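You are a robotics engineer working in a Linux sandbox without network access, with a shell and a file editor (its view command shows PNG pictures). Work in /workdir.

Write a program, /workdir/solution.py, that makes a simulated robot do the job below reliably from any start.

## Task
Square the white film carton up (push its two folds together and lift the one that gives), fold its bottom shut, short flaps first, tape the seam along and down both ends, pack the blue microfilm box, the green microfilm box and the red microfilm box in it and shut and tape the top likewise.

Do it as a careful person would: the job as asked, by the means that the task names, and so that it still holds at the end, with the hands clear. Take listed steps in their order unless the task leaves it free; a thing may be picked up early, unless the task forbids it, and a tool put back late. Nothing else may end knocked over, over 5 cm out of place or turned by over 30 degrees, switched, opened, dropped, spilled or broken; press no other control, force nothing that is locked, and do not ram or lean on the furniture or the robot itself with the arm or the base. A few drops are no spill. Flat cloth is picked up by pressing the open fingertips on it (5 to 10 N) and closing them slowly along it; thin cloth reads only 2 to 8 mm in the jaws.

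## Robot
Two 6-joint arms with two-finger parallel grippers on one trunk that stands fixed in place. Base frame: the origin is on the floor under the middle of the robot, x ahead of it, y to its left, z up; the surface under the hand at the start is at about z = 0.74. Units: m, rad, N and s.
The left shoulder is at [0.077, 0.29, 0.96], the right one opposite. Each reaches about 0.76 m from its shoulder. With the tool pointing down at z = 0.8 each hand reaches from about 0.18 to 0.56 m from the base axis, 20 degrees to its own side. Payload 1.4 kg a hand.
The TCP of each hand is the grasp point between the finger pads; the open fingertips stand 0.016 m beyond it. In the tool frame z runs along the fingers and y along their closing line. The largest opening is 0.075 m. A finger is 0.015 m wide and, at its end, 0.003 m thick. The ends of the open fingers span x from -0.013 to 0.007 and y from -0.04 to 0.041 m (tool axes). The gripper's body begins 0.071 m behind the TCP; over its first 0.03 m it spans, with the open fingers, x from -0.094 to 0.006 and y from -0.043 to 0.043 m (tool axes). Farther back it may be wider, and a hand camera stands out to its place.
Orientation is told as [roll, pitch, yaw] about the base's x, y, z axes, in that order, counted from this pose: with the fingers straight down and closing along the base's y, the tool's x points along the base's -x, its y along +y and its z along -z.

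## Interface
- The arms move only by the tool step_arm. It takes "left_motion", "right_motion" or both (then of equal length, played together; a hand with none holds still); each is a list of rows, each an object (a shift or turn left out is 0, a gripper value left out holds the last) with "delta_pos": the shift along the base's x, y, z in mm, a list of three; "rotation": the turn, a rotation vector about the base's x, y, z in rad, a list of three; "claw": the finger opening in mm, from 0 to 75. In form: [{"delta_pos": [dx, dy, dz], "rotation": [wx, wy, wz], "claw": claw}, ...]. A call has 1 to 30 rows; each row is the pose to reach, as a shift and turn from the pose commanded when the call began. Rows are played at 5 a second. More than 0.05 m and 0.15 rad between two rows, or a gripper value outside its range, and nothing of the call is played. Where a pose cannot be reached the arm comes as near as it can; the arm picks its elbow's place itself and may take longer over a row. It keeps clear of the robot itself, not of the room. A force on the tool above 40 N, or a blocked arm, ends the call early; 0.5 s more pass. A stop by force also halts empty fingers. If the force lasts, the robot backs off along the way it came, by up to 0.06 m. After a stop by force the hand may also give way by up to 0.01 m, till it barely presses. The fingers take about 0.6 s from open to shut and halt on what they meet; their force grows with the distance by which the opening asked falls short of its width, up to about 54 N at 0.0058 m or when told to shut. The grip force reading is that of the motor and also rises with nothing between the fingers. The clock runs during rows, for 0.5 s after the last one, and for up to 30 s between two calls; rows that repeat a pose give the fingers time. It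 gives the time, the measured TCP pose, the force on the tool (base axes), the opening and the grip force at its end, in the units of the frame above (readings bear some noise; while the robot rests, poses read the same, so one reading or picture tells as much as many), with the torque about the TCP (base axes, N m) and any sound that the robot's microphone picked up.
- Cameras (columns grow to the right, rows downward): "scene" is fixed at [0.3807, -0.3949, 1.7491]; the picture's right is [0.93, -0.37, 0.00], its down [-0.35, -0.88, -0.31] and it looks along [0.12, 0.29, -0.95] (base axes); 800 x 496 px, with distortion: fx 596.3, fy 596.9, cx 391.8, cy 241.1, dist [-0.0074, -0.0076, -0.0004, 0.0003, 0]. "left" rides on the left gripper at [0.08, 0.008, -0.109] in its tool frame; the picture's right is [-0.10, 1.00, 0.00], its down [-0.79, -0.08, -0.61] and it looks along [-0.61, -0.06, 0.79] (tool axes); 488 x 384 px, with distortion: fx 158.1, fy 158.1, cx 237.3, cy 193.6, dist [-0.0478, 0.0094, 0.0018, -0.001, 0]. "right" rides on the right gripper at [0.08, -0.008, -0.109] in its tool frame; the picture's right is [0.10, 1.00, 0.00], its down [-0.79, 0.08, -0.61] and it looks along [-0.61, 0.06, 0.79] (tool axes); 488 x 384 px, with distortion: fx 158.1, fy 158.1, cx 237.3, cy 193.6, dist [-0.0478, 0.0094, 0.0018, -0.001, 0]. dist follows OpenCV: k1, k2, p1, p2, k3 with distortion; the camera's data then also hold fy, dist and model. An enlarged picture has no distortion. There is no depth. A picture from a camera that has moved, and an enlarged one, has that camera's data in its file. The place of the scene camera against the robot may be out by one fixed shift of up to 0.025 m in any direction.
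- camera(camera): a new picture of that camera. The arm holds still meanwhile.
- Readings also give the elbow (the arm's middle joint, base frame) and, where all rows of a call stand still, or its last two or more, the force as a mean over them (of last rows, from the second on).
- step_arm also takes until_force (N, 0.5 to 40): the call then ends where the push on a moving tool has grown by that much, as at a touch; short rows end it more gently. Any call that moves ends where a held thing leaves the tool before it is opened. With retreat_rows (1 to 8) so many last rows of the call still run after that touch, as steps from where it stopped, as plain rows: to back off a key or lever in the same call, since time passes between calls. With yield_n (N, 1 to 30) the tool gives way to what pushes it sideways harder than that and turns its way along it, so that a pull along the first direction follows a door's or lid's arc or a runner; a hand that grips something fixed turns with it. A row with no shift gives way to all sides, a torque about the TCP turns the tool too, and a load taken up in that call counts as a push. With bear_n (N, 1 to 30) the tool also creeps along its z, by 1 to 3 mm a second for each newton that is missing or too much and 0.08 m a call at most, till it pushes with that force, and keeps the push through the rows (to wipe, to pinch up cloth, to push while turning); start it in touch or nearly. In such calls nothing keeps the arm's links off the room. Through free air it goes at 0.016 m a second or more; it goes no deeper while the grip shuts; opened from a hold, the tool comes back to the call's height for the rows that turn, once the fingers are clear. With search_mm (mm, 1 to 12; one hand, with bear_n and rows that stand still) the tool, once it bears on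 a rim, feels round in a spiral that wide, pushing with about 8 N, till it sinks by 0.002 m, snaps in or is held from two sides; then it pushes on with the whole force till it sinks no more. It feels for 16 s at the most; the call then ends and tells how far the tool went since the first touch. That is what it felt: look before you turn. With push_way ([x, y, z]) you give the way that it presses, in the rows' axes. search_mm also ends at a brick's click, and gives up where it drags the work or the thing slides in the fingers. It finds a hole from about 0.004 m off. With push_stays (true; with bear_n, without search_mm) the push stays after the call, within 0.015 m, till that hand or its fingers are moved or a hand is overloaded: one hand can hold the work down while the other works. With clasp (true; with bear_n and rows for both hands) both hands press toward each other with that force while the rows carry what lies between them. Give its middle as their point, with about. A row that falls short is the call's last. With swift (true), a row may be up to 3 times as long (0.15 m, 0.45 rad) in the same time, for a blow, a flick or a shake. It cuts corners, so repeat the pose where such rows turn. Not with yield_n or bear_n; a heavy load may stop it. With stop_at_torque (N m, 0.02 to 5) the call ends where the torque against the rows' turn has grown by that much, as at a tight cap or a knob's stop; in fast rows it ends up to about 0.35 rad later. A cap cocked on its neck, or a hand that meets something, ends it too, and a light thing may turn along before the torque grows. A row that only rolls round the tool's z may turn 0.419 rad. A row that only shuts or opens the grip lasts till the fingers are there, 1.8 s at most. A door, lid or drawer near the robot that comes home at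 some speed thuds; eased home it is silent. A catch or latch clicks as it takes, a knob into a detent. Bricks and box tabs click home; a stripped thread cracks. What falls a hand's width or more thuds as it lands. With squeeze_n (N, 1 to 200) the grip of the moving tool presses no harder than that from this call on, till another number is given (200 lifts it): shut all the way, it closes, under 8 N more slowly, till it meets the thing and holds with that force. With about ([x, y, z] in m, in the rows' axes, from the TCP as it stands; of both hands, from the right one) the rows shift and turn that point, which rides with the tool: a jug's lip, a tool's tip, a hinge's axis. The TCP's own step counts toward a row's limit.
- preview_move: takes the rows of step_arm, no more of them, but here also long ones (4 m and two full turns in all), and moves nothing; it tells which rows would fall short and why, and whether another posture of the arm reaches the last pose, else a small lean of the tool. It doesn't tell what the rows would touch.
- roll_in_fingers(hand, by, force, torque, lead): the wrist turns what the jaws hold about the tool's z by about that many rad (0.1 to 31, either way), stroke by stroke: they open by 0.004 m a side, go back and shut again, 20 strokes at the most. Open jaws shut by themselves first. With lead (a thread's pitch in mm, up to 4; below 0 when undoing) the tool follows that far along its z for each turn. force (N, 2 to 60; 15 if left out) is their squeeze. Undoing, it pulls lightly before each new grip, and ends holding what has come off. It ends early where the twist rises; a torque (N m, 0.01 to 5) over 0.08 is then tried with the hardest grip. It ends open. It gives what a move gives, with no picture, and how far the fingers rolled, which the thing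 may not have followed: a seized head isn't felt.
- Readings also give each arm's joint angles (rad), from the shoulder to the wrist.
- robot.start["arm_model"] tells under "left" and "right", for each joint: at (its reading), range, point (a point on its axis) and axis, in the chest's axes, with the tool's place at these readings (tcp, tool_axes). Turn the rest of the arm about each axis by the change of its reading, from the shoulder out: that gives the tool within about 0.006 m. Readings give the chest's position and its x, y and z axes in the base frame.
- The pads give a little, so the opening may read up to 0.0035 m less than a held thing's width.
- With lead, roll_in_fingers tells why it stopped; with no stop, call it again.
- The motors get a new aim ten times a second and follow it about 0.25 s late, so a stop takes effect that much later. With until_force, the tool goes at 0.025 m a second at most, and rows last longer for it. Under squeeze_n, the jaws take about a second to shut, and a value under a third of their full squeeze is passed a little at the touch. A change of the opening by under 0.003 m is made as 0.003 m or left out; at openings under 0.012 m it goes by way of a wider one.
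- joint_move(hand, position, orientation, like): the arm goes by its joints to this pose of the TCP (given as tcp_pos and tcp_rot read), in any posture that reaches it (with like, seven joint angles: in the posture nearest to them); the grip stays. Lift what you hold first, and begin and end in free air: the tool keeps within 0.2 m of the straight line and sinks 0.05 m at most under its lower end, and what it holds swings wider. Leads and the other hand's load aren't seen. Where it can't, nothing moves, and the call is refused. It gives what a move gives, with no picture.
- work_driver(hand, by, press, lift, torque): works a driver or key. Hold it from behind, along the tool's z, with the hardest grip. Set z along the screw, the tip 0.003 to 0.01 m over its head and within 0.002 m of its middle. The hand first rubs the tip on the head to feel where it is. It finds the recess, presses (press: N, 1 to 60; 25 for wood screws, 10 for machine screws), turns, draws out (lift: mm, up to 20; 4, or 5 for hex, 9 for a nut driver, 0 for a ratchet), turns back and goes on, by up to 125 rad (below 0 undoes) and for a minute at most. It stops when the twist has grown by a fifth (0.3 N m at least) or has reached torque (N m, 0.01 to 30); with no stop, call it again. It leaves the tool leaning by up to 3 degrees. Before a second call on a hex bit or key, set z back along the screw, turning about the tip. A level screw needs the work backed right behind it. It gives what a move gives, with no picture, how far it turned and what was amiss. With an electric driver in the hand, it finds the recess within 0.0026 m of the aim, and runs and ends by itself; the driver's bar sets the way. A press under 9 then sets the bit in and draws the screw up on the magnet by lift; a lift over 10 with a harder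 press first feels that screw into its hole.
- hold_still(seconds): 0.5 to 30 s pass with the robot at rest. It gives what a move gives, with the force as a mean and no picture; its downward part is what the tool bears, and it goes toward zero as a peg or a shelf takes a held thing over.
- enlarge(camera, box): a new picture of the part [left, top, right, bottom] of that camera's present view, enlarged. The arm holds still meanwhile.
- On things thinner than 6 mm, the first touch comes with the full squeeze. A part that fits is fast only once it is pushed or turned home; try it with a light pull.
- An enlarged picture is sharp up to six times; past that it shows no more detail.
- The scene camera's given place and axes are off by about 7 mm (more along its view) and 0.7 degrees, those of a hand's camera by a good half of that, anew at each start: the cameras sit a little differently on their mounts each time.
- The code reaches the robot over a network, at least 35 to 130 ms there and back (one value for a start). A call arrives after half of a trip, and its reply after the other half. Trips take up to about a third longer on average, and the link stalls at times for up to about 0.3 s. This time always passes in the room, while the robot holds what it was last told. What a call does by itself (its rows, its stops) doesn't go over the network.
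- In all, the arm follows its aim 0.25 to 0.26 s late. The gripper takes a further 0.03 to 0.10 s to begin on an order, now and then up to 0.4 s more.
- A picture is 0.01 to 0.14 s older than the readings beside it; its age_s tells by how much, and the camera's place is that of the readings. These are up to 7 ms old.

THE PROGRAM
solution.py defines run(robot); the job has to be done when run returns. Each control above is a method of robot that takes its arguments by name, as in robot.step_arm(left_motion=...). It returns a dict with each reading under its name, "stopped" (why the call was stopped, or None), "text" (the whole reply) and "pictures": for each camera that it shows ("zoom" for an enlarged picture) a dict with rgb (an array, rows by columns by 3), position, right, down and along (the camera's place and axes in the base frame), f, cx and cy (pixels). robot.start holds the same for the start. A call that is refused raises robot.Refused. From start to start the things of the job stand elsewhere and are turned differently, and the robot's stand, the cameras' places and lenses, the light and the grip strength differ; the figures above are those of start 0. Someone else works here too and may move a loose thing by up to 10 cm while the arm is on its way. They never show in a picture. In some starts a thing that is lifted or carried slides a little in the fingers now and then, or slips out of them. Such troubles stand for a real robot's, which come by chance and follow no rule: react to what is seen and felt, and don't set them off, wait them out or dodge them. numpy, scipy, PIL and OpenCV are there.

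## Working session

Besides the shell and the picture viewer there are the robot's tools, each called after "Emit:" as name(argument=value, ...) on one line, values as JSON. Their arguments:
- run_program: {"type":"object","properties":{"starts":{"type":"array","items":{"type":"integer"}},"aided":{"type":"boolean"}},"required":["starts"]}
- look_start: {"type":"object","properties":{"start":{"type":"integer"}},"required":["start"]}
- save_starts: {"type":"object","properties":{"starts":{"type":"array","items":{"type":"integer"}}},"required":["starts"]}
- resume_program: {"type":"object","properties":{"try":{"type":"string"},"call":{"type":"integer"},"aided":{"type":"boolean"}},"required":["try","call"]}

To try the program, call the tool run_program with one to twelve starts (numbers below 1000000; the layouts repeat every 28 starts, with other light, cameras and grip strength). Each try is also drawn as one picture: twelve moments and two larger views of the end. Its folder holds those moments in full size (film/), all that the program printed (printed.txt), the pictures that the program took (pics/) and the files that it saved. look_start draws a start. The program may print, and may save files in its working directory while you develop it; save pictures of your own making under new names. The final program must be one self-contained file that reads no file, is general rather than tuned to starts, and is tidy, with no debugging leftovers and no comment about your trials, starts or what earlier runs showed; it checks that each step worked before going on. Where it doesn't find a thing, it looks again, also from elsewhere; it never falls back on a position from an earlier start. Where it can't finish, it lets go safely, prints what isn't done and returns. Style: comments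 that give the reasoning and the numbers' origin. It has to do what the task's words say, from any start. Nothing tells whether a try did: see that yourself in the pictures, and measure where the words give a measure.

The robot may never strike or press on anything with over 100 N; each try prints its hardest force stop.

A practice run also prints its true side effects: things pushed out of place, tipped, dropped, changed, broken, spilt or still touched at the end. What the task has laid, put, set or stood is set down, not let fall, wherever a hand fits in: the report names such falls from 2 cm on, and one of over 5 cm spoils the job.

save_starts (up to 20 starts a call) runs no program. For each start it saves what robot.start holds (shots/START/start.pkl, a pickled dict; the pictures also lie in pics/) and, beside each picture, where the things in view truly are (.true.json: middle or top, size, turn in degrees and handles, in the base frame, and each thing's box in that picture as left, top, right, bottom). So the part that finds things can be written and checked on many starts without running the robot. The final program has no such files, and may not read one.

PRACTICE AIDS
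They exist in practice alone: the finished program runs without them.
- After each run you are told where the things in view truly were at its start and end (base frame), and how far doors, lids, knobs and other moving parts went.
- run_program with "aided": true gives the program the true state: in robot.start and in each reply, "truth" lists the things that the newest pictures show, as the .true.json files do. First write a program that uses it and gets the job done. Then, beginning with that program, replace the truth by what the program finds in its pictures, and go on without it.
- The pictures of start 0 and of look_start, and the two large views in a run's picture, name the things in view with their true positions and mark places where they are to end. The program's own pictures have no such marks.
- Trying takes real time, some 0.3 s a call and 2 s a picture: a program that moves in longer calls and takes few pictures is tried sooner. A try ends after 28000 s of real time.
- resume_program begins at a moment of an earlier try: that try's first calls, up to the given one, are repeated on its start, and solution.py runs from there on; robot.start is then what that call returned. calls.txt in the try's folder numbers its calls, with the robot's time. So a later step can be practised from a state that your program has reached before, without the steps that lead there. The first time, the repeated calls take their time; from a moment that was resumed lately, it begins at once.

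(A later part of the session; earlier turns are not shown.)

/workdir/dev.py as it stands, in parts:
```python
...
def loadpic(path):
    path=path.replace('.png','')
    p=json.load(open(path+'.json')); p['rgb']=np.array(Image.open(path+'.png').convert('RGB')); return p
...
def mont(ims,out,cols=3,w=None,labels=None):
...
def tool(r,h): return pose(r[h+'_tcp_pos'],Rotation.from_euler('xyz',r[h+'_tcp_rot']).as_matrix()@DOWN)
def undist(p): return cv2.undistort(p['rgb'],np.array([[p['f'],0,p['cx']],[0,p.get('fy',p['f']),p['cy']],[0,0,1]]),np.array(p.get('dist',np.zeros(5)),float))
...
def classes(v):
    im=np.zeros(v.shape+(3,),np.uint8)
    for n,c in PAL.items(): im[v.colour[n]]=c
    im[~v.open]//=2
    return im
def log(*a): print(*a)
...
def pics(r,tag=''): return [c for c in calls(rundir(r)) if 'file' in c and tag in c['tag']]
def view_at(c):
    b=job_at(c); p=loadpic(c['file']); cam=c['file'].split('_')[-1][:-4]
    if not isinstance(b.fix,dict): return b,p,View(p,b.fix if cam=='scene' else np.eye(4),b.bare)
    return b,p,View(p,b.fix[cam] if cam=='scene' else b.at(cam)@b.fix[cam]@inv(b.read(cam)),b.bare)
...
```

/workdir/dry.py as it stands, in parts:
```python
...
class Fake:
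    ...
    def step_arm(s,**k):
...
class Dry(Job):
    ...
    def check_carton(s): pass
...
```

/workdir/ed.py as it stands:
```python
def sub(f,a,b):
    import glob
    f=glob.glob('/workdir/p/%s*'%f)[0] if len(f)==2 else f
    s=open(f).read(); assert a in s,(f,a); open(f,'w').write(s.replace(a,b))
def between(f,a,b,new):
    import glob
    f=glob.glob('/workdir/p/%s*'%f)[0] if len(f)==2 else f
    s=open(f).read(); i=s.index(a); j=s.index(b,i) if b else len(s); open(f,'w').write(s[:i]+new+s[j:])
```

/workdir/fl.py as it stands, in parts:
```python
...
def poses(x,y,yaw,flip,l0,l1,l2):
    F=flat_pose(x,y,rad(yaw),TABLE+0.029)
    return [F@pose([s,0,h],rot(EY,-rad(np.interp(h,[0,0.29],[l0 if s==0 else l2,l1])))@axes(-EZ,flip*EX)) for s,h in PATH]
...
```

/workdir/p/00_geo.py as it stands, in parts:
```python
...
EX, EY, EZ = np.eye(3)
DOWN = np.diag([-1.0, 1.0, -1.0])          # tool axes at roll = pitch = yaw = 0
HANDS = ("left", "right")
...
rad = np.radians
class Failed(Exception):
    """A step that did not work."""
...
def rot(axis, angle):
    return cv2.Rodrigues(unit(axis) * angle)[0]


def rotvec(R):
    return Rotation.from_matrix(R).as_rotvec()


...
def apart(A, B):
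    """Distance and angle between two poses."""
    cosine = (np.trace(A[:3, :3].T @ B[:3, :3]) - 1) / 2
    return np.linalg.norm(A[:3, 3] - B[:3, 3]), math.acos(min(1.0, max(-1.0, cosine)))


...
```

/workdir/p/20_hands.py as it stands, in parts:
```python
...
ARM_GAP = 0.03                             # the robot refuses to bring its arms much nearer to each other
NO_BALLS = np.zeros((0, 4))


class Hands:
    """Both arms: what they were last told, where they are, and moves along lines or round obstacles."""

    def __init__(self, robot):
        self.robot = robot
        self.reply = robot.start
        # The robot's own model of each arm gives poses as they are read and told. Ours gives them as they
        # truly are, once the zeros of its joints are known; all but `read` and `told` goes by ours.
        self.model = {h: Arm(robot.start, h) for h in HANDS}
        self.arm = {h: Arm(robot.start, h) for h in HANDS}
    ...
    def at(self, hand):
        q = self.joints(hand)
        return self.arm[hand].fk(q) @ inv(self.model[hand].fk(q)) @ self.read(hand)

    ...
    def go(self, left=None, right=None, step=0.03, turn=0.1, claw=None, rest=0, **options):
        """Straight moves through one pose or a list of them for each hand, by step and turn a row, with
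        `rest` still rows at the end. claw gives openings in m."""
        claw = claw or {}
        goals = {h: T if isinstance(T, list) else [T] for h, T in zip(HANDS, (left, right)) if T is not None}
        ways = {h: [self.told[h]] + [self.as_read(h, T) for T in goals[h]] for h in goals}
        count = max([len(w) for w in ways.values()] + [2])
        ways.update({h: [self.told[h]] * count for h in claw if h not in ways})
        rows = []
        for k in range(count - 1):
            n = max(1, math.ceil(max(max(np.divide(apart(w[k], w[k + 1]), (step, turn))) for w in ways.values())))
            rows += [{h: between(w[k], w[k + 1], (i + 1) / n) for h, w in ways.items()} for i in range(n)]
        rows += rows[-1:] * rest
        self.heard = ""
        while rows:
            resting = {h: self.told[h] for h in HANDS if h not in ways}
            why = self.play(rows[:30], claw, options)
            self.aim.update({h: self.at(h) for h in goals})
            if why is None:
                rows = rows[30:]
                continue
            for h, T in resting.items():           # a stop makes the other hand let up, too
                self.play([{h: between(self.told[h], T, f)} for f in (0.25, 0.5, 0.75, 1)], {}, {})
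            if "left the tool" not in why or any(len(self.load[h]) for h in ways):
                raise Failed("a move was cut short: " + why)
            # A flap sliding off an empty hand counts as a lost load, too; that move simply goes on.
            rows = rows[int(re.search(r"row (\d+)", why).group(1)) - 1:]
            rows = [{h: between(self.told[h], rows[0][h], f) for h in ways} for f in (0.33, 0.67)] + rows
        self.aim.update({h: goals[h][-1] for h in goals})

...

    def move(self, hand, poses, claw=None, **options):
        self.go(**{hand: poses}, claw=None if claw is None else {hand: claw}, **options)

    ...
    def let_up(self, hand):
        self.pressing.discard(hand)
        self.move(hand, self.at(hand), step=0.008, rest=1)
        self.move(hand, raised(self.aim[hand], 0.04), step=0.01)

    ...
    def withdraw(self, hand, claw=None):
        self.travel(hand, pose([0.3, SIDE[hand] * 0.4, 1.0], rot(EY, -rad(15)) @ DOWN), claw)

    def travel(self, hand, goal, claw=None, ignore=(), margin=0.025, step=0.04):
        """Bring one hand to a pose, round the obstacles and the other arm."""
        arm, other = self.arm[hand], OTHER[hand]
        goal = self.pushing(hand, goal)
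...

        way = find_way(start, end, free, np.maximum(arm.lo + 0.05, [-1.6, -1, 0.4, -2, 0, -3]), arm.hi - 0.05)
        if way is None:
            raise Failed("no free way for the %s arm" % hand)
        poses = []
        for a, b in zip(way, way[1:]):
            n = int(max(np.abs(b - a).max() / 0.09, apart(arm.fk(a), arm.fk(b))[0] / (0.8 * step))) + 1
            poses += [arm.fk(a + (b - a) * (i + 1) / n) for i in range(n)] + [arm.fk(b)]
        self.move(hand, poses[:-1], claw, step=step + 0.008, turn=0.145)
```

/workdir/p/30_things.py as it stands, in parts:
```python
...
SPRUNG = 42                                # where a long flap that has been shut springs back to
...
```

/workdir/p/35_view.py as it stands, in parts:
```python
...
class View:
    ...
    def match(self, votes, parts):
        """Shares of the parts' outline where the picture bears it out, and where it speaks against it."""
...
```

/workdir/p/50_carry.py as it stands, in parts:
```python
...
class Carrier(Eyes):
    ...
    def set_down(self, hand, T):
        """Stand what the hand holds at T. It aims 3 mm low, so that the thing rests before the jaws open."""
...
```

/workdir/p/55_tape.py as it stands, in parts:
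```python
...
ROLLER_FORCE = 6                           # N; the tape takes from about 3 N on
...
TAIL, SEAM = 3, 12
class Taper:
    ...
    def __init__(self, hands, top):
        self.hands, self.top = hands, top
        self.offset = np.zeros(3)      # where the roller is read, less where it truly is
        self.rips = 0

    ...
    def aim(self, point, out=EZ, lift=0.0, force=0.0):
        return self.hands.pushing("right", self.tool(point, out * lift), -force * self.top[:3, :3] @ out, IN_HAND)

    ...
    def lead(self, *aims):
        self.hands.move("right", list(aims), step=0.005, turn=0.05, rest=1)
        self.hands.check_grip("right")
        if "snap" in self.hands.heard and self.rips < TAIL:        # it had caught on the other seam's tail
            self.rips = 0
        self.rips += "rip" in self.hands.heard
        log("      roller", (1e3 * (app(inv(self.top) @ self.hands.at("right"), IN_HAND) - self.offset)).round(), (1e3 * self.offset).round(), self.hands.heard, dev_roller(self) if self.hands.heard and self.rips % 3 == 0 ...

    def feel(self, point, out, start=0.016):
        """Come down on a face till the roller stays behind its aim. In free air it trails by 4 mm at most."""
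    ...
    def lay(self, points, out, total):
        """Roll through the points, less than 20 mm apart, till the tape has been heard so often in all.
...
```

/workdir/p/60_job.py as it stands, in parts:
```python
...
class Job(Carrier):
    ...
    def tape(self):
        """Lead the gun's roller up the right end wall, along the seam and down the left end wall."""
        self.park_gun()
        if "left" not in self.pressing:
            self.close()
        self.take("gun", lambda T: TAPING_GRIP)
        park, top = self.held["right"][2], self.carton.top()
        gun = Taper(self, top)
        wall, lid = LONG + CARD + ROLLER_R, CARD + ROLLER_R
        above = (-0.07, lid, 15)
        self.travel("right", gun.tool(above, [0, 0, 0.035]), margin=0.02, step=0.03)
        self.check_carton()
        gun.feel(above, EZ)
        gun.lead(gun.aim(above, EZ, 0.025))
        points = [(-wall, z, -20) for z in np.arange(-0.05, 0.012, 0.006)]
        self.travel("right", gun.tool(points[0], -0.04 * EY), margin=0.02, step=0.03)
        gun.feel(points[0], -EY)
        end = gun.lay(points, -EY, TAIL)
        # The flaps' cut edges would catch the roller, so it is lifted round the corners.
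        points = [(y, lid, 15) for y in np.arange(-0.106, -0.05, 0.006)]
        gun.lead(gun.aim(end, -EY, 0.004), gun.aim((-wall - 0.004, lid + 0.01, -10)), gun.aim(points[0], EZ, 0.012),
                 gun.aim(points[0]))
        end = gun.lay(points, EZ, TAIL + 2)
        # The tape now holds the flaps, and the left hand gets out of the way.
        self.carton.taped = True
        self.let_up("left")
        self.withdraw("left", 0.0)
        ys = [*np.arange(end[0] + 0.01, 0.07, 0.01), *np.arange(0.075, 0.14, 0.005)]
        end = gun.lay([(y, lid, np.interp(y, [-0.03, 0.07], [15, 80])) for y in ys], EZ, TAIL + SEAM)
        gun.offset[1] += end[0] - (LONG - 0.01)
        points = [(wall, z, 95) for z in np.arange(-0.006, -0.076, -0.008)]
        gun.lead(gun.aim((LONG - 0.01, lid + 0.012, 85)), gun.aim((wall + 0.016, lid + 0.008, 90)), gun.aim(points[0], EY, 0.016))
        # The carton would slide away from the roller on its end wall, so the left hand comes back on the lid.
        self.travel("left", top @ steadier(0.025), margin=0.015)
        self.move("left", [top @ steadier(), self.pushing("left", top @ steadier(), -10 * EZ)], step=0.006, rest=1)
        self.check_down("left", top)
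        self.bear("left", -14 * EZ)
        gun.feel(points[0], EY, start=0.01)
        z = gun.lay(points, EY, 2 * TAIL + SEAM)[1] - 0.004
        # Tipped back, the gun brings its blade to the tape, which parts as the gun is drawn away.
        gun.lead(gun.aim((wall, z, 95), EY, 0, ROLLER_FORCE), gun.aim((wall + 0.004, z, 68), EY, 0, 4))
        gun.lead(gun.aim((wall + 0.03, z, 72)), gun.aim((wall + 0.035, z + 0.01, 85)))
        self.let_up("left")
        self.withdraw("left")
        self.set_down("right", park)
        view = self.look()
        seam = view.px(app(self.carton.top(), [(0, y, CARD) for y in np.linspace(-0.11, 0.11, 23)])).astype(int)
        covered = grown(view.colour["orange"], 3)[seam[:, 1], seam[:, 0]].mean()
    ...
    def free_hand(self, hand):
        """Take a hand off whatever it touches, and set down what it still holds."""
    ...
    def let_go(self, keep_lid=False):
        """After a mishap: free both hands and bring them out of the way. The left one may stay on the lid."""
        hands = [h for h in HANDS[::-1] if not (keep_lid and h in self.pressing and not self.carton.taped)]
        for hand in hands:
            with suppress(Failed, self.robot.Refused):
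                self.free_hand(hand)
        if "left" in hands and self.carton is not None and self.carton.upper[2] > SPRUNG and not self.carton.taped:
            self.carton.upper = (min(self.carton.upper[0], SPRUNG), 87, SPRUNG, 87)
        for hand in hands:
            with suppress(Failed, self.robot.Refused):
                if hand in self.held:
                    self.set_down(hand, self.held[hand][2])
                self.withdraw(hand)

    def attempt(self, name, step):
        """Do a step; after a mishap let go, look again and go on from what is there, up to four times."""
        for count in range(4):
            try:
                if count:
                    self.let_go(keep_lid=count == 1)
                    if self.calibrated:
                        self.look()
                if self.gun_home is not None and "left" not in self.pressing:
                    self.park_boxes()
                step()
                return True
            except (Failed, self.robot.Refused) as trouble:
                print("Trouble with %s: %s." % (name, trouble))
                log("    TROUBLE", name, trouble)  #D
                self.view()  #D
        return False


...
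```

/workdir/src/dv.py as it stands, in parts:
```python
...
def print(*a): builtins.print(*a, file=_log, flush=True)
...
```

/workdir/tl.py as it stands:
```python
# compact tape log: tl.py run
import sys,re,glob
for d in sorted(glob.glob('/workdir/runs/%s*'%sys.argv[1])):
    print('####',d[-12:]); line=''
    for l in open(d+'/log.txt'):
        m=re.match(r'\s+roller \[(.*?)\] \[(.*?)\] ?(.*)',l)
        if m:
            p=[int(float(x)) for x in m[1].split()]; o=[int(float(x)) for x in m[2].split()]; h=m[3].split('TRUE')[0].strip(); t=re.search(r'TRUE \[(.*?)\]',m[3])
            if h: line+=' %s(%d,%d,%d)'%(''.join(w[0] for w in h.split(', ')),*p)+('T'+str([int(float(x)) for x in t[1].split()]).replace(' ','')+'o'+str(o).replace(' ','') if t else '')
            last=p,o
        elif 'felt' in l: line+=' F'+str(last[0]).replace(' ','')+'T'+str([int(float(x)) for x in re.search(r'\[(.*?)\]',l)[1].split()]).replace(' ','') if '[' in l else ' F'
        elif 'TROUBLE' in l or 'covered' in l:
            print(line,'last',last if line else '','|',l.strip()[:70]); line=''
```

```bash
cd /workdir && python3 tl.py 088 | cut -c1-900
```

```text
#### 088_start101
 F[8,-67,13]T[9,-61,16] F[2,-140,-51]T[4,-135,-50] r(-2,-133,-51) r(-1,-136,-34) r(-2,-136,-10)T[-3,-135,-11]o[0,0,-3] r(0,-106,15) r(0,-99,16) r(-1,-78,16)T[1,-75,15]o[0,0,-4] r(0,-59,16) r(1,-40,16) r(-1,-21,16)T[3,-21,16]o[0,0,-4] r(-1,2,16) r(-2,23,16) r(0,43,16)T[5,46,14]o[0,0,-5] r(0,63,16) r(1,84,16) r(1,99,16)T[6,102,13]o[0,0,-4] r(10,141,-7) F[10,141,-7]T[14,139,-14] r(1,135,-19) r(1,135,-35)T[2,138,-40]o[0,-7,-4] last ([1, 171, -33], [0, -8, -4]) | covered 1.0
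 F[7,-68,16]T[17,-78,17] F[3,-141,-52]T[13,-149,-48] r(-1,-133,-51) r(-1,-136,-40) r(0,-136,-16)T[11,-150,-14]o[0,-1,0] r(-3,-104,11) r(0,-101,16) r(1,-73,16)T[11,-88,12]o[0,-2,-5] r(1,-54,16) r(1,-33,16) r(-2,-14,16)T[7,-31,13]o[0,-2,-5] r(-2,6,16) r(-1,27,16) r(-1,49,15)T[6,30,12]o[0,-2,-6] r(0,74,16) r(1,84,16) r(0,104,16)T[6,85,12]o[0,-2,-7] r(2,143,-7) F[11,142,-7]T[15,123,-13] r(2,136,-19) r(3,136,-34)T[8,123,-40]o[0,-2,-7] last ([1, 173, -33], [0, -2, -7]) | covered 1.0
#### 088_start102
 F[6,-67,16]T[5,-64,16] F[1,-136,-52]T[-1,-135,-56] r(-3,-133,-51) r(-4,-136,-29) r(-4,-136,-11)T[-6,-133,-16]o[0,5,0] r(1,-105,19) r(-1,-102,16) r(-1,-73,16)T[-3,-71,16]o[0,5,2] r(-1,-55,16) r(-2,-35,16) r(-2,-17,16)T[-5,-13,15]o[0,5,2] r(-2,3,16) r(-1,24,16) r(-1,47,16)T[-5,48,14]o[0,5,0] r(-1,74,15) r(0,82,16) r(-2,103,16)T[-4,102,13]o[0,5,0] r(5,137,-8) F[8,134,-7]T[0,138,-11] r(-1,134,-19) r(-2,135,-41)T[-10,131,-43]o[0,-8,0] last ([0, 171, -41], [0, -9, 0]) | covered 1.0
 F[5,-68,14]T[7,-70,14] last ([-2, -69, 39], [0, 0, -2]) | TROUBLE taping the top a move was cut short: stopped in row 24 (left h
 F[6,-64,6]T[9,-64,14] last ([-2, -67, 40], [0, 0, -10]) | TROUBLE taping the top a move was cut short: stopped in row 17 (left h
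 last  | TROUBLE taping the top no grip reaches the tape gun
 last  | TROUBLE taping the top no grip reaches the tape gun
#### 088_start103
 F[7,-67,12]T[3,-67,16] F[2,-132,-53]T[0,-137,-53] r(-3,-132,-51) r(-2,-136,-30) r(-2,-136,-11)T[-7,-138,-14]o[0,9,-4] r(-1,-106,16) r(-1,-81,16) r(0,-60,16)T[-4,-55,16]o[0,10,-5] r(0,-40,16) r(0,-22,16) r(-1,-3,16)T[-6,3,15]o[0,10,-5] r(-1,20,16) r(-2,41,17) r(0,63,16)T[-4,70,15]o[0,10,-3] r(0,73,16) r(1,99,16) last ([1, 126, -9], [0, 10, -2]) | TROUBLE taping the bottom the tape has not taken all along
 F[7,-68,15]T[2,-70,16] F[2,-132,-52]T[-3,-138,-54] r(-2,-134,-52) r(-2,-136,-30) r(-2,-135,-12)T[-8,-137,-14]o[0,8,-1] r(0,-105,16) r(-1,-102,16) r(0,-83,16)T[-3,-81,16]o[0,9,-2] r(1,-53,16) r(0,-35,16) r(0,-16,16)T[-4,-13,16]o[0,9,-2] r(-1,4,16) r(-1,26,16) r(0,48,16)T[-7,50,15]o[0,9,-3] r(0,59,16) r(0,79,16) r(1,99,16)T[-4,101,14]o[0,9,-2] r(8,139,-7) F[8,139,-7]T[1,136,-11] r(0,135,-17) r(0,135,-41)T[-8,135,-46]o[0,-5,-2] last ([1, 171, -40], [0, -6, -2]) | covered 1.0
 F[10,-67,14]T[7,-75,14] r(0,-71,39) F[3,-133,-53]T[-1,-140,-55] r(-2,-133,-51) r(-1,-136,-34)T[-3,-139,-37]o[0,7,-2] sr(-2,-105,15) r(-1,-99,16) r(0,-78,16)T[-2,-80,13]o[0,6,-4] r(-1,-58,16) r(0,-39,16) r(-1,-18,16)T[-5,-23,13]o[0,6,-4] r(-1,1,16) r(-2,22,16) r(0,42,16)T[-6,37,12]o[0,6,-5] r(0,64,16) r(0,83,16) r(0,102,17)T[-8,98,11]o[0,6,-5] r(9,140,-6) F[9,140,-6]T[0,133,-12] r(2,136,-17) r(2,136,-41)T[-6,132,-47]o[0,4,-5] last ([1, 171, -40], [0, 4, -5]) | covered 1.0
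#### 088_start104
 last  | TROUBLE squaring the carton a move was cut short: out of reach
 F[12,-66,16]T[34,-66,18] F[1,-137,-61]T[23,-138,-62] r(-3,-136,-55) r(-4,-136,-32) r(-4,-136,-14)T[5,-136,-14]o[-12,2,0] rr(10,-105,22) r(7,-96,16) r(6,-78,16)T[3,-79,17]o[-24,2,4] r(5,-58,16) r(5,-28,16) r(1,-13,16)T[-1,-17,17]o[-24,2,3] r(-2,16,15) r(-1,38,15) r(-2,50,15)T[-2,43,15]o[-24,2,-1] r(-1,70,16) r(-1,90,16) r(0,110,16)T[-1,102,16]o[-24,2,-3] r(9,135,-13) F[9,135,-13]T[9,138,-17] r(3,136,-17) r(2,136,-40)T[2,138,-42]o[-24,5,-3] last ([0, 169, -40], [-24, 5, -3]) | covered 1.0
 r(11,-69,13) F[15,-69,13]T[11,-70,14] F[1,-138,-61]T[-1,-137,-61] rsrsr(-3,-134,-58) sr(-3,-135,-53) r(-2,-136,-36) r(-2,-136,-11)T[-5,-138,-13]o[0,1,-3] r(6,-106,16) r(6,-99,16) r(5,-70,16)T[3,-70,13]o[0,2,-5] r(5,-51,16) r(5,-30,16) r(1,-13,15)T[-5,-16,13]o[0,2,-5] r(-2,14,15) r(-2,27,16) r(-2,48,16)T[-4,44,13]o[0,2,-7] r(-1,69,16) r(0,85,16) r(-1,105,16)T[-4,102,11]o[0,2,-7] r(7,136,-14) F[11,136,-13]T[5,136,-21] r(3,135,-13) r(2,136,-38)T[-4,134,-46]o[0,-1,-7] last ([2, 136, -38], [0, -1, -7]) | TROUBLE taping the top a move was cut short: out of reach
 last  | TROUBLE taping the top a move was cut short: out of reach
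 last  | TROUBLE taping the top a move was cut short: out of reach
 last  | TROUBLE taping the top a pose is out of the right arm's reach
#### 088_start105
 last  | TROUBLE taping the bottom a move was cut short: stopped in row 4 (righ
 F[4,-66,15]T[2,-65,15] F[1,-134,-52]T[0,-134,-52] r(-3,-132,-50) r(-2,-136,-29) r(-2,-136,-11)T[-4,-133,-13]o[0,6,-1] r(-4,-105,15) r(-1,-80,16) r(-2,-60,16)T[-2,-55,16]o[0,7,-3] r(-2,-41,16) r(-2,-21,16) r(-3,-1,16)T[-2,5,16]o[0,7,-3] r(-2,20,16) r(-2,41,16) r(-1,62,16)T[-1,70,15]o[0,7,-3] r(-1,74,16) r(0,93,16) last ([1, 123, -3], [0, 7, -1]) | TROUBLE taping the bottom the tape has not taken all along
 F[7,-66,17]T[6,-64,16] F[2,-135,-52]T[1,-135,-53] r(-2,-132,-50) r(-2,-136,-34) r(-2,-136,-10)T[-3,-135,-13]o[0,5,1] r(-1,-106,16) r(-1,-80,16) r(-2,-60,16)T[1,-55,16]o[0,5,0] r(-1,-41,16) r(-2,-21,15) r(-2,-1,16)T[-1,3,14]o[0,5,-1] r(-2,21,16) r(-1,43,16) r(0,62,16)T[0,67,14]o[0,5,-2] r(0,79,16) r(0,99,16) last ([2, 130, -7], [0, 5, -1]) | TROUBLE taping the bottom the tape has not taken all along
 F[7,-67,16]T[5,-64,16] F[2,-134,-51]T[1,-133,-52] r(-2,-133,-51) r(-2,-136,-29) r(-1,-136,-11)T[-3,-135,-13]o[0,7,0] r(-1,-104,14) r(-1,-79,16) r(-1,-58,16)T[-2,-53,16]o[0,7,-1] r(-1,-39,16) r(-1,-22,16) r(-2,-2,16)T[-1,4,15]o[0,7,-2] r(-2,21,16) r(-1,42,16) r(-1,62,16)T[0,69,15]o[0,7,-2] r(0,73,16) r(1,95,16) last ([2, 131, -10], [0, 7, -1]) | TROUBLE taping the bottom the tape has not taken all along
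#### 088_start106
 F[6,-68,14]T[0,-65,16] F[3,-138,-51]T[-4,-136,-50] r(-2,-133,-51) r(-1,-136,-35) r(-2,-136,-11)T[-8,-137,-12]o[0,2,-2] r(-1,-104,15) r(0,-98,16) r(-1,-77,16)T[-8,-75,16]o[0,3,-3] r(-1,-59,16) r(-2,-39,16) r(-1,-17,16)T[-8,-15,15]o[0,3,-3] r(-3,1,16) r(-3,22,16) r(-3,43,16)T[-7,45,14]o[0,3,-4] r(-2,63,16) r(-1,84,16) r(-1,103,16)T[-6,107,14]o[0,3,-2] r(0,136,-7) F[8,135,-7]T[0,136,-11] r(-1,135,-19) r(-1,134,-35)T[-6,131,-39]o[0,-7,-3] last ([0, 171, -32], [0, -9, -3]) | covered 1.0
 F[9,-67,13]T[41,-316,13] F[3,-142,-53]T[38,-389,-52] r(-2,-133,-51) r(-1,-136,-34) r(-1,-136,-16)T[34,-390,-18]o[0,-1,-3] r(0,-104,17) r(0,-102,16) r(-1,-73,16)T[30,-326,13]o[0,-1,-4] r(-1,-54,16) r(0,-33,16) r(-1,-14,15)T[30,-268,13]o[0,-1,-4] r(-3,6,16) r(-2,25,16) r(-2,47,16)T[29,-209,12]o[0,-1,-6] r(-1,74,17) r(0,84,16) r(0,104,16)T[30,-151,11]o[0,-1,-6] r(9,141,-8) F[9,141,-8]T[36,-116,-15] r(1,136,-13) r(1,136,-35)T[30,-116,-41]o[0,-2,-6] last ([1, 171, -33], [0, -2, -6]) | covered 1.0
#### 088_start113
 F[6,-68,14]T[-2,-71,16] F[0,-130,-52]T[-6,-137,-54] r(-4,-133,-51) r(-3,-136,-30) r(-3,-136,-10)T[-10,-137,-13]o[0,10,-2] r(0,-104,16) r(-3,-106,15) r(-3,-98,16)T[-11,-95,16]o[0,10,-3] r(-1,-81,16) r(0,-61,16) r(0,-39,16)T[-7,-36,16]o[0,10,-3] r(0,-22,16) r(-2,0,16) r(-3,20,16)T[-10,25,15]o[0,10,-3] r(-3,42,16) r(0,62,16) r(-2,77,16)T[-8,82,16]o[0,10,-3] sr(8,151,-6) F[8,151,-6]T[4,136,-12] r(0,136,-20) r(-1,135,-36)T[-5,133,-41]o[0,-7,-3] last ([-1, 170, -33], [0, -9, -3]) | covered 0.9565217391304348
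 F[8,-67,13]T[3,-328,14] r(-3,-71,39) F[0,-132,-53]T[-1,-393,-56] r(-4,-133,-51) r(-4,-136,-30)T[-5,-394,-35]o[0,10,-3] sr(-1,-105,15) r(0,-82,16) r(-1,-60,16)T[-4,-314,13]o[0,10,-4] r(-1,-42,16) r(-1,-21,16) r(-1,1,15)T[-7,-253,13]o[0,10,-4] r(-1,23,16) r(-3,43,16) r(-1,62,16)T[-9,-191,13]o[0,10,-5] r(0,78,16) r(0,98,16) last ([2, 131, -10], [0, 10, -5]) | TROUBLE taping the top the tape has not taken all along
 F[7,-68,15]T[2,-328,14] F[1,-132,-53]T[-2,-394,-56] r(-3,-133,-51) r(-3,-136,-30) r(-3,-136,-12)T[-5,-393,-16]o[0,10,-1] r(0,-104,16) r(0,-81,16) r(0,-60,16)T[-5,-314,13]o[0,9,-3] r(2,-40,16) r(1,-20,15) r(-1,-2,16)T[-8,-257,13]o[0,9,-3] r(-1,22,16) r(-3,41,16) r(-2,62,16)T[-12,-192,12]o[0,9,-5] r(-2,79,16) r(0,97,16) last ([2, 125, 8], [0, 9, -5]) | TROUBLE taping the top the tape has not taken all along
 F[9,-67,13]T[2,-326,14] F[1,-131,-54]T[-1,-393,-58] r(-3,-133,-51) r(-2,-136,-30) r(-3,-136,-12)T[-7,-393,-18]o[0,10,-3] r(1,-105,16) r(-1,-82,16) r(-2,-60,16)T[-9,-314,13]o[0,10,-5] r(-1,-42,16) r(-2,-21,16) r(-2,-1,16)T[-11,-253,13]o[0,10,-5] r(-2,20,16) r(-1,42,16) r(-1,62,16)T[-12,-189,12]o[0,10,-5] r(0,74,16) r(0,98,16) last ([2, 130, -9], [0, 10, -5]) | TROUBLE taping the top the tape has not taken all along
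 F[9,-67,13]T[2,-327,14] F[1,-131,-53]T[-3,-393,-56] r(-2,-133,-51) r(-2,-136,-29) r(-2,-136,-11)T[-7,-395,-17]o[0,10,-3] r(0,-105,14) r(1,-81,16) r(1,-60,16)T[-8,-312,13]o[0,10,-5] r(2,-41,16) r(1,-22,16) r(-1,-2,16)T[-11,-256,13]o[0,10,-5] r(-1,19,16) r(-1,40,16) r(-1,62,16)T[-13,-190,12]o[0,10,-6] r(0,74,16) r(0,93,16) last ([3, 129, -10], [0, 10, -8]) | TROUBLE taping the top the tape has not taken all along
#### 088_start114
 last  | TROUBLE taping the bottom the tape gun is not to be seen
 last  | TROUBLE taping the bottom the tape gun is not to be seen
 last  | TROUBLE taping the bottom the tape gun is not to be seen
 last  | TROUBLE taping the bottom the tape gun is not to be seen
```

```bash
cd /workdir && cat > /tmp/e.py <<'EOF'
import sys; sys.path.insert(0,'/workdir')
from ed import *
# ---- moving
sub('20','''NO_BALLS = np.zeros((0, 4))
''','''NO_BALLS = np.zeros((0, 4))
LONGEST_ROW = 0.048, 0.145                 # m and rad, just within what the robot accepts


def rows_along(ways, step, turn):
    """Rows, each a pose for every hand, that lead them together through their lists of poses."""
    rows = []
    for k in range(min(map(len, ways.values())) - 1):
        n = max(1, math.ceil(max(max(np.divide(apart(w[k], w[k + 1]), (step, turn))) for w in ways.values())))
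        rows += [{h: between(w[k], w[k + 1], (i + 1) / n) for h, w in ways.items()} for i in range(n)]
    return rows
''')
between('20','''        rows = []
        for k in range(count - 1):''','''    def move(self, hand''','''        rows = rows_along(ways, step, turn)
        rows += rows[-1:] * rest
        self.heard = ""
        try:
            while rows := rows[self.play(rows[:30], claw, options):]:
                rows[:1] = rows_along({h: [self.told[h], rows[0][h]] for h in ways}, *LONGEST_ROW)
        except Failed:
            self.aim.update({h: self.at(h) for h in goals})
            raise
        self.aim.update({h: goals[h][-1] for h in goals})

    def play(self, rows, claw, options):
        """One call of the robot; returns how many of the rows are done with."""
        told, read = dict(self.told), {h: self.read(h) for h in HANDS}
        motion = {h + "_motion": [{"delta_pos": (1e3 * (row[h][:3, 3] - told[h][:3, 3])).tolist(),
                                   "rotation": rotvec(row[h][:3, :3] @ told[h][:3, :3].T).tolist(),
                                   **({"claw": 1e3 * claw[h]} if h in claw else {})} for row in rows]
                  for h in rows[0]}
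        self.reply = self.robot.step_arm(**motion, **options)
        self.heard += str(self.reply.get("heard", ""))
        if why := self.reply["stopped"]:
            # The robot counts on from where both tools were at the stop, so a resting hand has let up, too.
            self.told = {**read, **{h: self.read(h) for h in rows[0]}}
            for h in HANDS:
                if h not in rows[0] and apart(read[h], told[h])[0] > 0.003:
                    self.play(rows_along({h: [read[h], told[h]]}, 0.008, 0.05), {}, {})
            if "left the tool" not in why or any(len(self.load[h]) for h in rows[0]):
                raise Failed("a move was cut short: " + why.split(";")[0])
            # A flap sliding off an empty hand counts as a lost load, too; that move simply goes on.
            return int(re.search(r"row (\\d+)", why).group(1)) - 1
        # A row that falls short is the call's last, and the robot counts on from as far as it got.
        short = re.findall(r"(\\w+) hand out of reach.*?row (\\d+).*?short by ([\\d.]+) m and ([\\d.]+)", self.reply["text"])
        done = min([int(row) for _, row, _, _ in short] + [len(rows)])
        self.told.update(rows[done - 1])
        for h, _, *lack in short:
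            before, lack = ([told] + rows)[done - 1][h], np.array(lack, float)
            share = np.dot(lack, (17, 1)) / (np.dot(apart(before, self.told[h]), (17, 1)) + 1e-6)  # told in mm and degrees
            self.told[h] = between(self.told[h], before, min(share, 1.0))
        if any(float(shift) > 0.006 or float(turn) > 0.04 for _, _, shift, turn in short):
            raise Failed("the %s arm does not get where it should" % short[0][0])
        return done

''')
sub('20','''rot(EY, -rad(15)) @ DOWN), claw)
''','''rot(EY, -rad(15)) @ DOWN), claw)
        # Free and empty, a hand rests within 4 mm of what it is told; any more is left over from a stop.
        if not len(self.load[hand]) and np.greater(apart(self.told[hand], self.read(hand)), (0.005, 0.025)).any():
            self.told[hand], self.aim[hand] = self.read(hand), self.at(hand)
''')
sub('20','''step=step + 0.008, turn=0.145)''','''step=step + 0.008, turn=LONGEST_ROW[1])''')
# ---- taping
sub('55','''        self.offset = np.zeros(3)      # where the roller is read, less where it truly is
''','''        self.offset = 0.004 * EX           # where the roller is read, less where it truly is; it sags toward the robot
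''')
between('60','''        above = (-0.07, lid, 15)''','''        end = gun.lay(points, EZ, TAIL + 2)''','''        points = [(-wall, z, -20) for z in np.arange(-0.05, 0.04, 0.006)]
        self.travel("right", gun.tool(points[0], -0.04 * EY), margin=0.02, step=0.03)
        self.check_carton()
        gun.feel(points[0], -EY)
        felt = gun.offset[1]                   # pressing bends the arm, so the light touch tells more
        end = gun.lay(points, -EY, TAIL)
        # The flaps' cut edges would catch the roller, so it is lifted round the corners.
        gun.lead(gun.aim(end, -EY, 0.004))
        gun.offset[1:] = felt, end[1] + 0.008  # the tail is last heard when the roller is aimed 8 mm under the edge
        points = [(y, lid, 15) for y in np.arange(-0.11, -0.05, 0.006)]
        gun.lead(gun.aim((-wall - 0.004, lid + 0.014, -10)), gun.aim(points[0], EZ, 0.016))
        gun.feel(points[0], EZ, start=0.006)
''')
between('60','''        # Tipped back, the gun brings''','''        self.let_up("left")
        self.withdraw("left")
        self.set_down''','''        # The tape parts at the blade as the gun is carried off.
        gun.lead(gun.aim((wall, z, 95), EY, 0, ROLLER_FORCE), gun.aim((wall + 0.004, z, 95)), gun.aim((wall + 0.03, z + 0.01, 92)))
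''')
# ---- letting go
between('60','''        hands = [h for h in HANDS[::-1] if''','''    def attempt(''','''        hands = [h for h in HANDS if not (keep_lid and h in self.pressing and not self.carton.taped)]
        for hand in hands:
            with suppress(Failed, self.robot.Refused):
                self.free_hand(hand)
        if "left" in hands and self.carton is not None and self.carton.upper[2] > SPRUNG and not self.carton.taped:
            self.carton.upper = (min(self.carton.upper[0], SPRUNG), 87, SPRUNG, 87)
        for hand in 2 * hands:                 # one arm may be in the other's way the first time
            with suppress(Failed, self.robot.Refused):
                if hand in self.held:
                    self.set_down(hand, self.held[hand][2])
                self.withdraw(hand)

''')
EOF
python3 /tmp/e.py; cat > /tmp/a.py <<'EOF'
exec(open('/workdir/dev.py').read())
import re
# aim z at the third rip
for d in sorted(glob.glob('runs/088*')):
    L=open(d+'/log.txt').read().split('\n'); out=[]
    for i,l in enumerate(L):
        if 'felt' in l and re.search(r'roller \[ *-?\d+\. +-1[34]',L[i-1]):
            n=0
            for m in L[i+1:i+40]:
                r=re.match(r'\s+roller \[(.*?)\]',m)
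                if r:
                    p=[float(x) for x in r[1].split()]
                    if p[1]>-125: break
                    n+=1; z=p[2]
            out.append((n,round(-50+6*(n-1)),z))
    print(d[-3:],out)
C=[c for c in pics('088_start114','taping') if c['file'].endswith('right.png')][:3]
mont([undist(loadpic(c['file'])) for c in C]+[classes(view_at(c)[2]) for c in C],'a.jpg',3)
EOF
python3 /tmp/a.py
```

```text
101 [(8, -8, -10.0), (7, -14, -16.0)]
102 [(8, -8, -11.0)]
103 [(8, -8, -11.0), (8, -8, -12.0), (4, -32, -34.0)]
104 [(29, 118, -14.0), (9, -2, -11.0)]
105 [(8, -8, -11.0), (8, -8, -10.0), (8, -8, -11.0)]
106 [(8, -8, -11.0), (7, -14, -16.0)]
113 [(8, -8, -10.0), (5, -26, -30.0), (8, -8, -12.0), (8, -8, -12.0), (8, -8, -11.0)]
114 []
```

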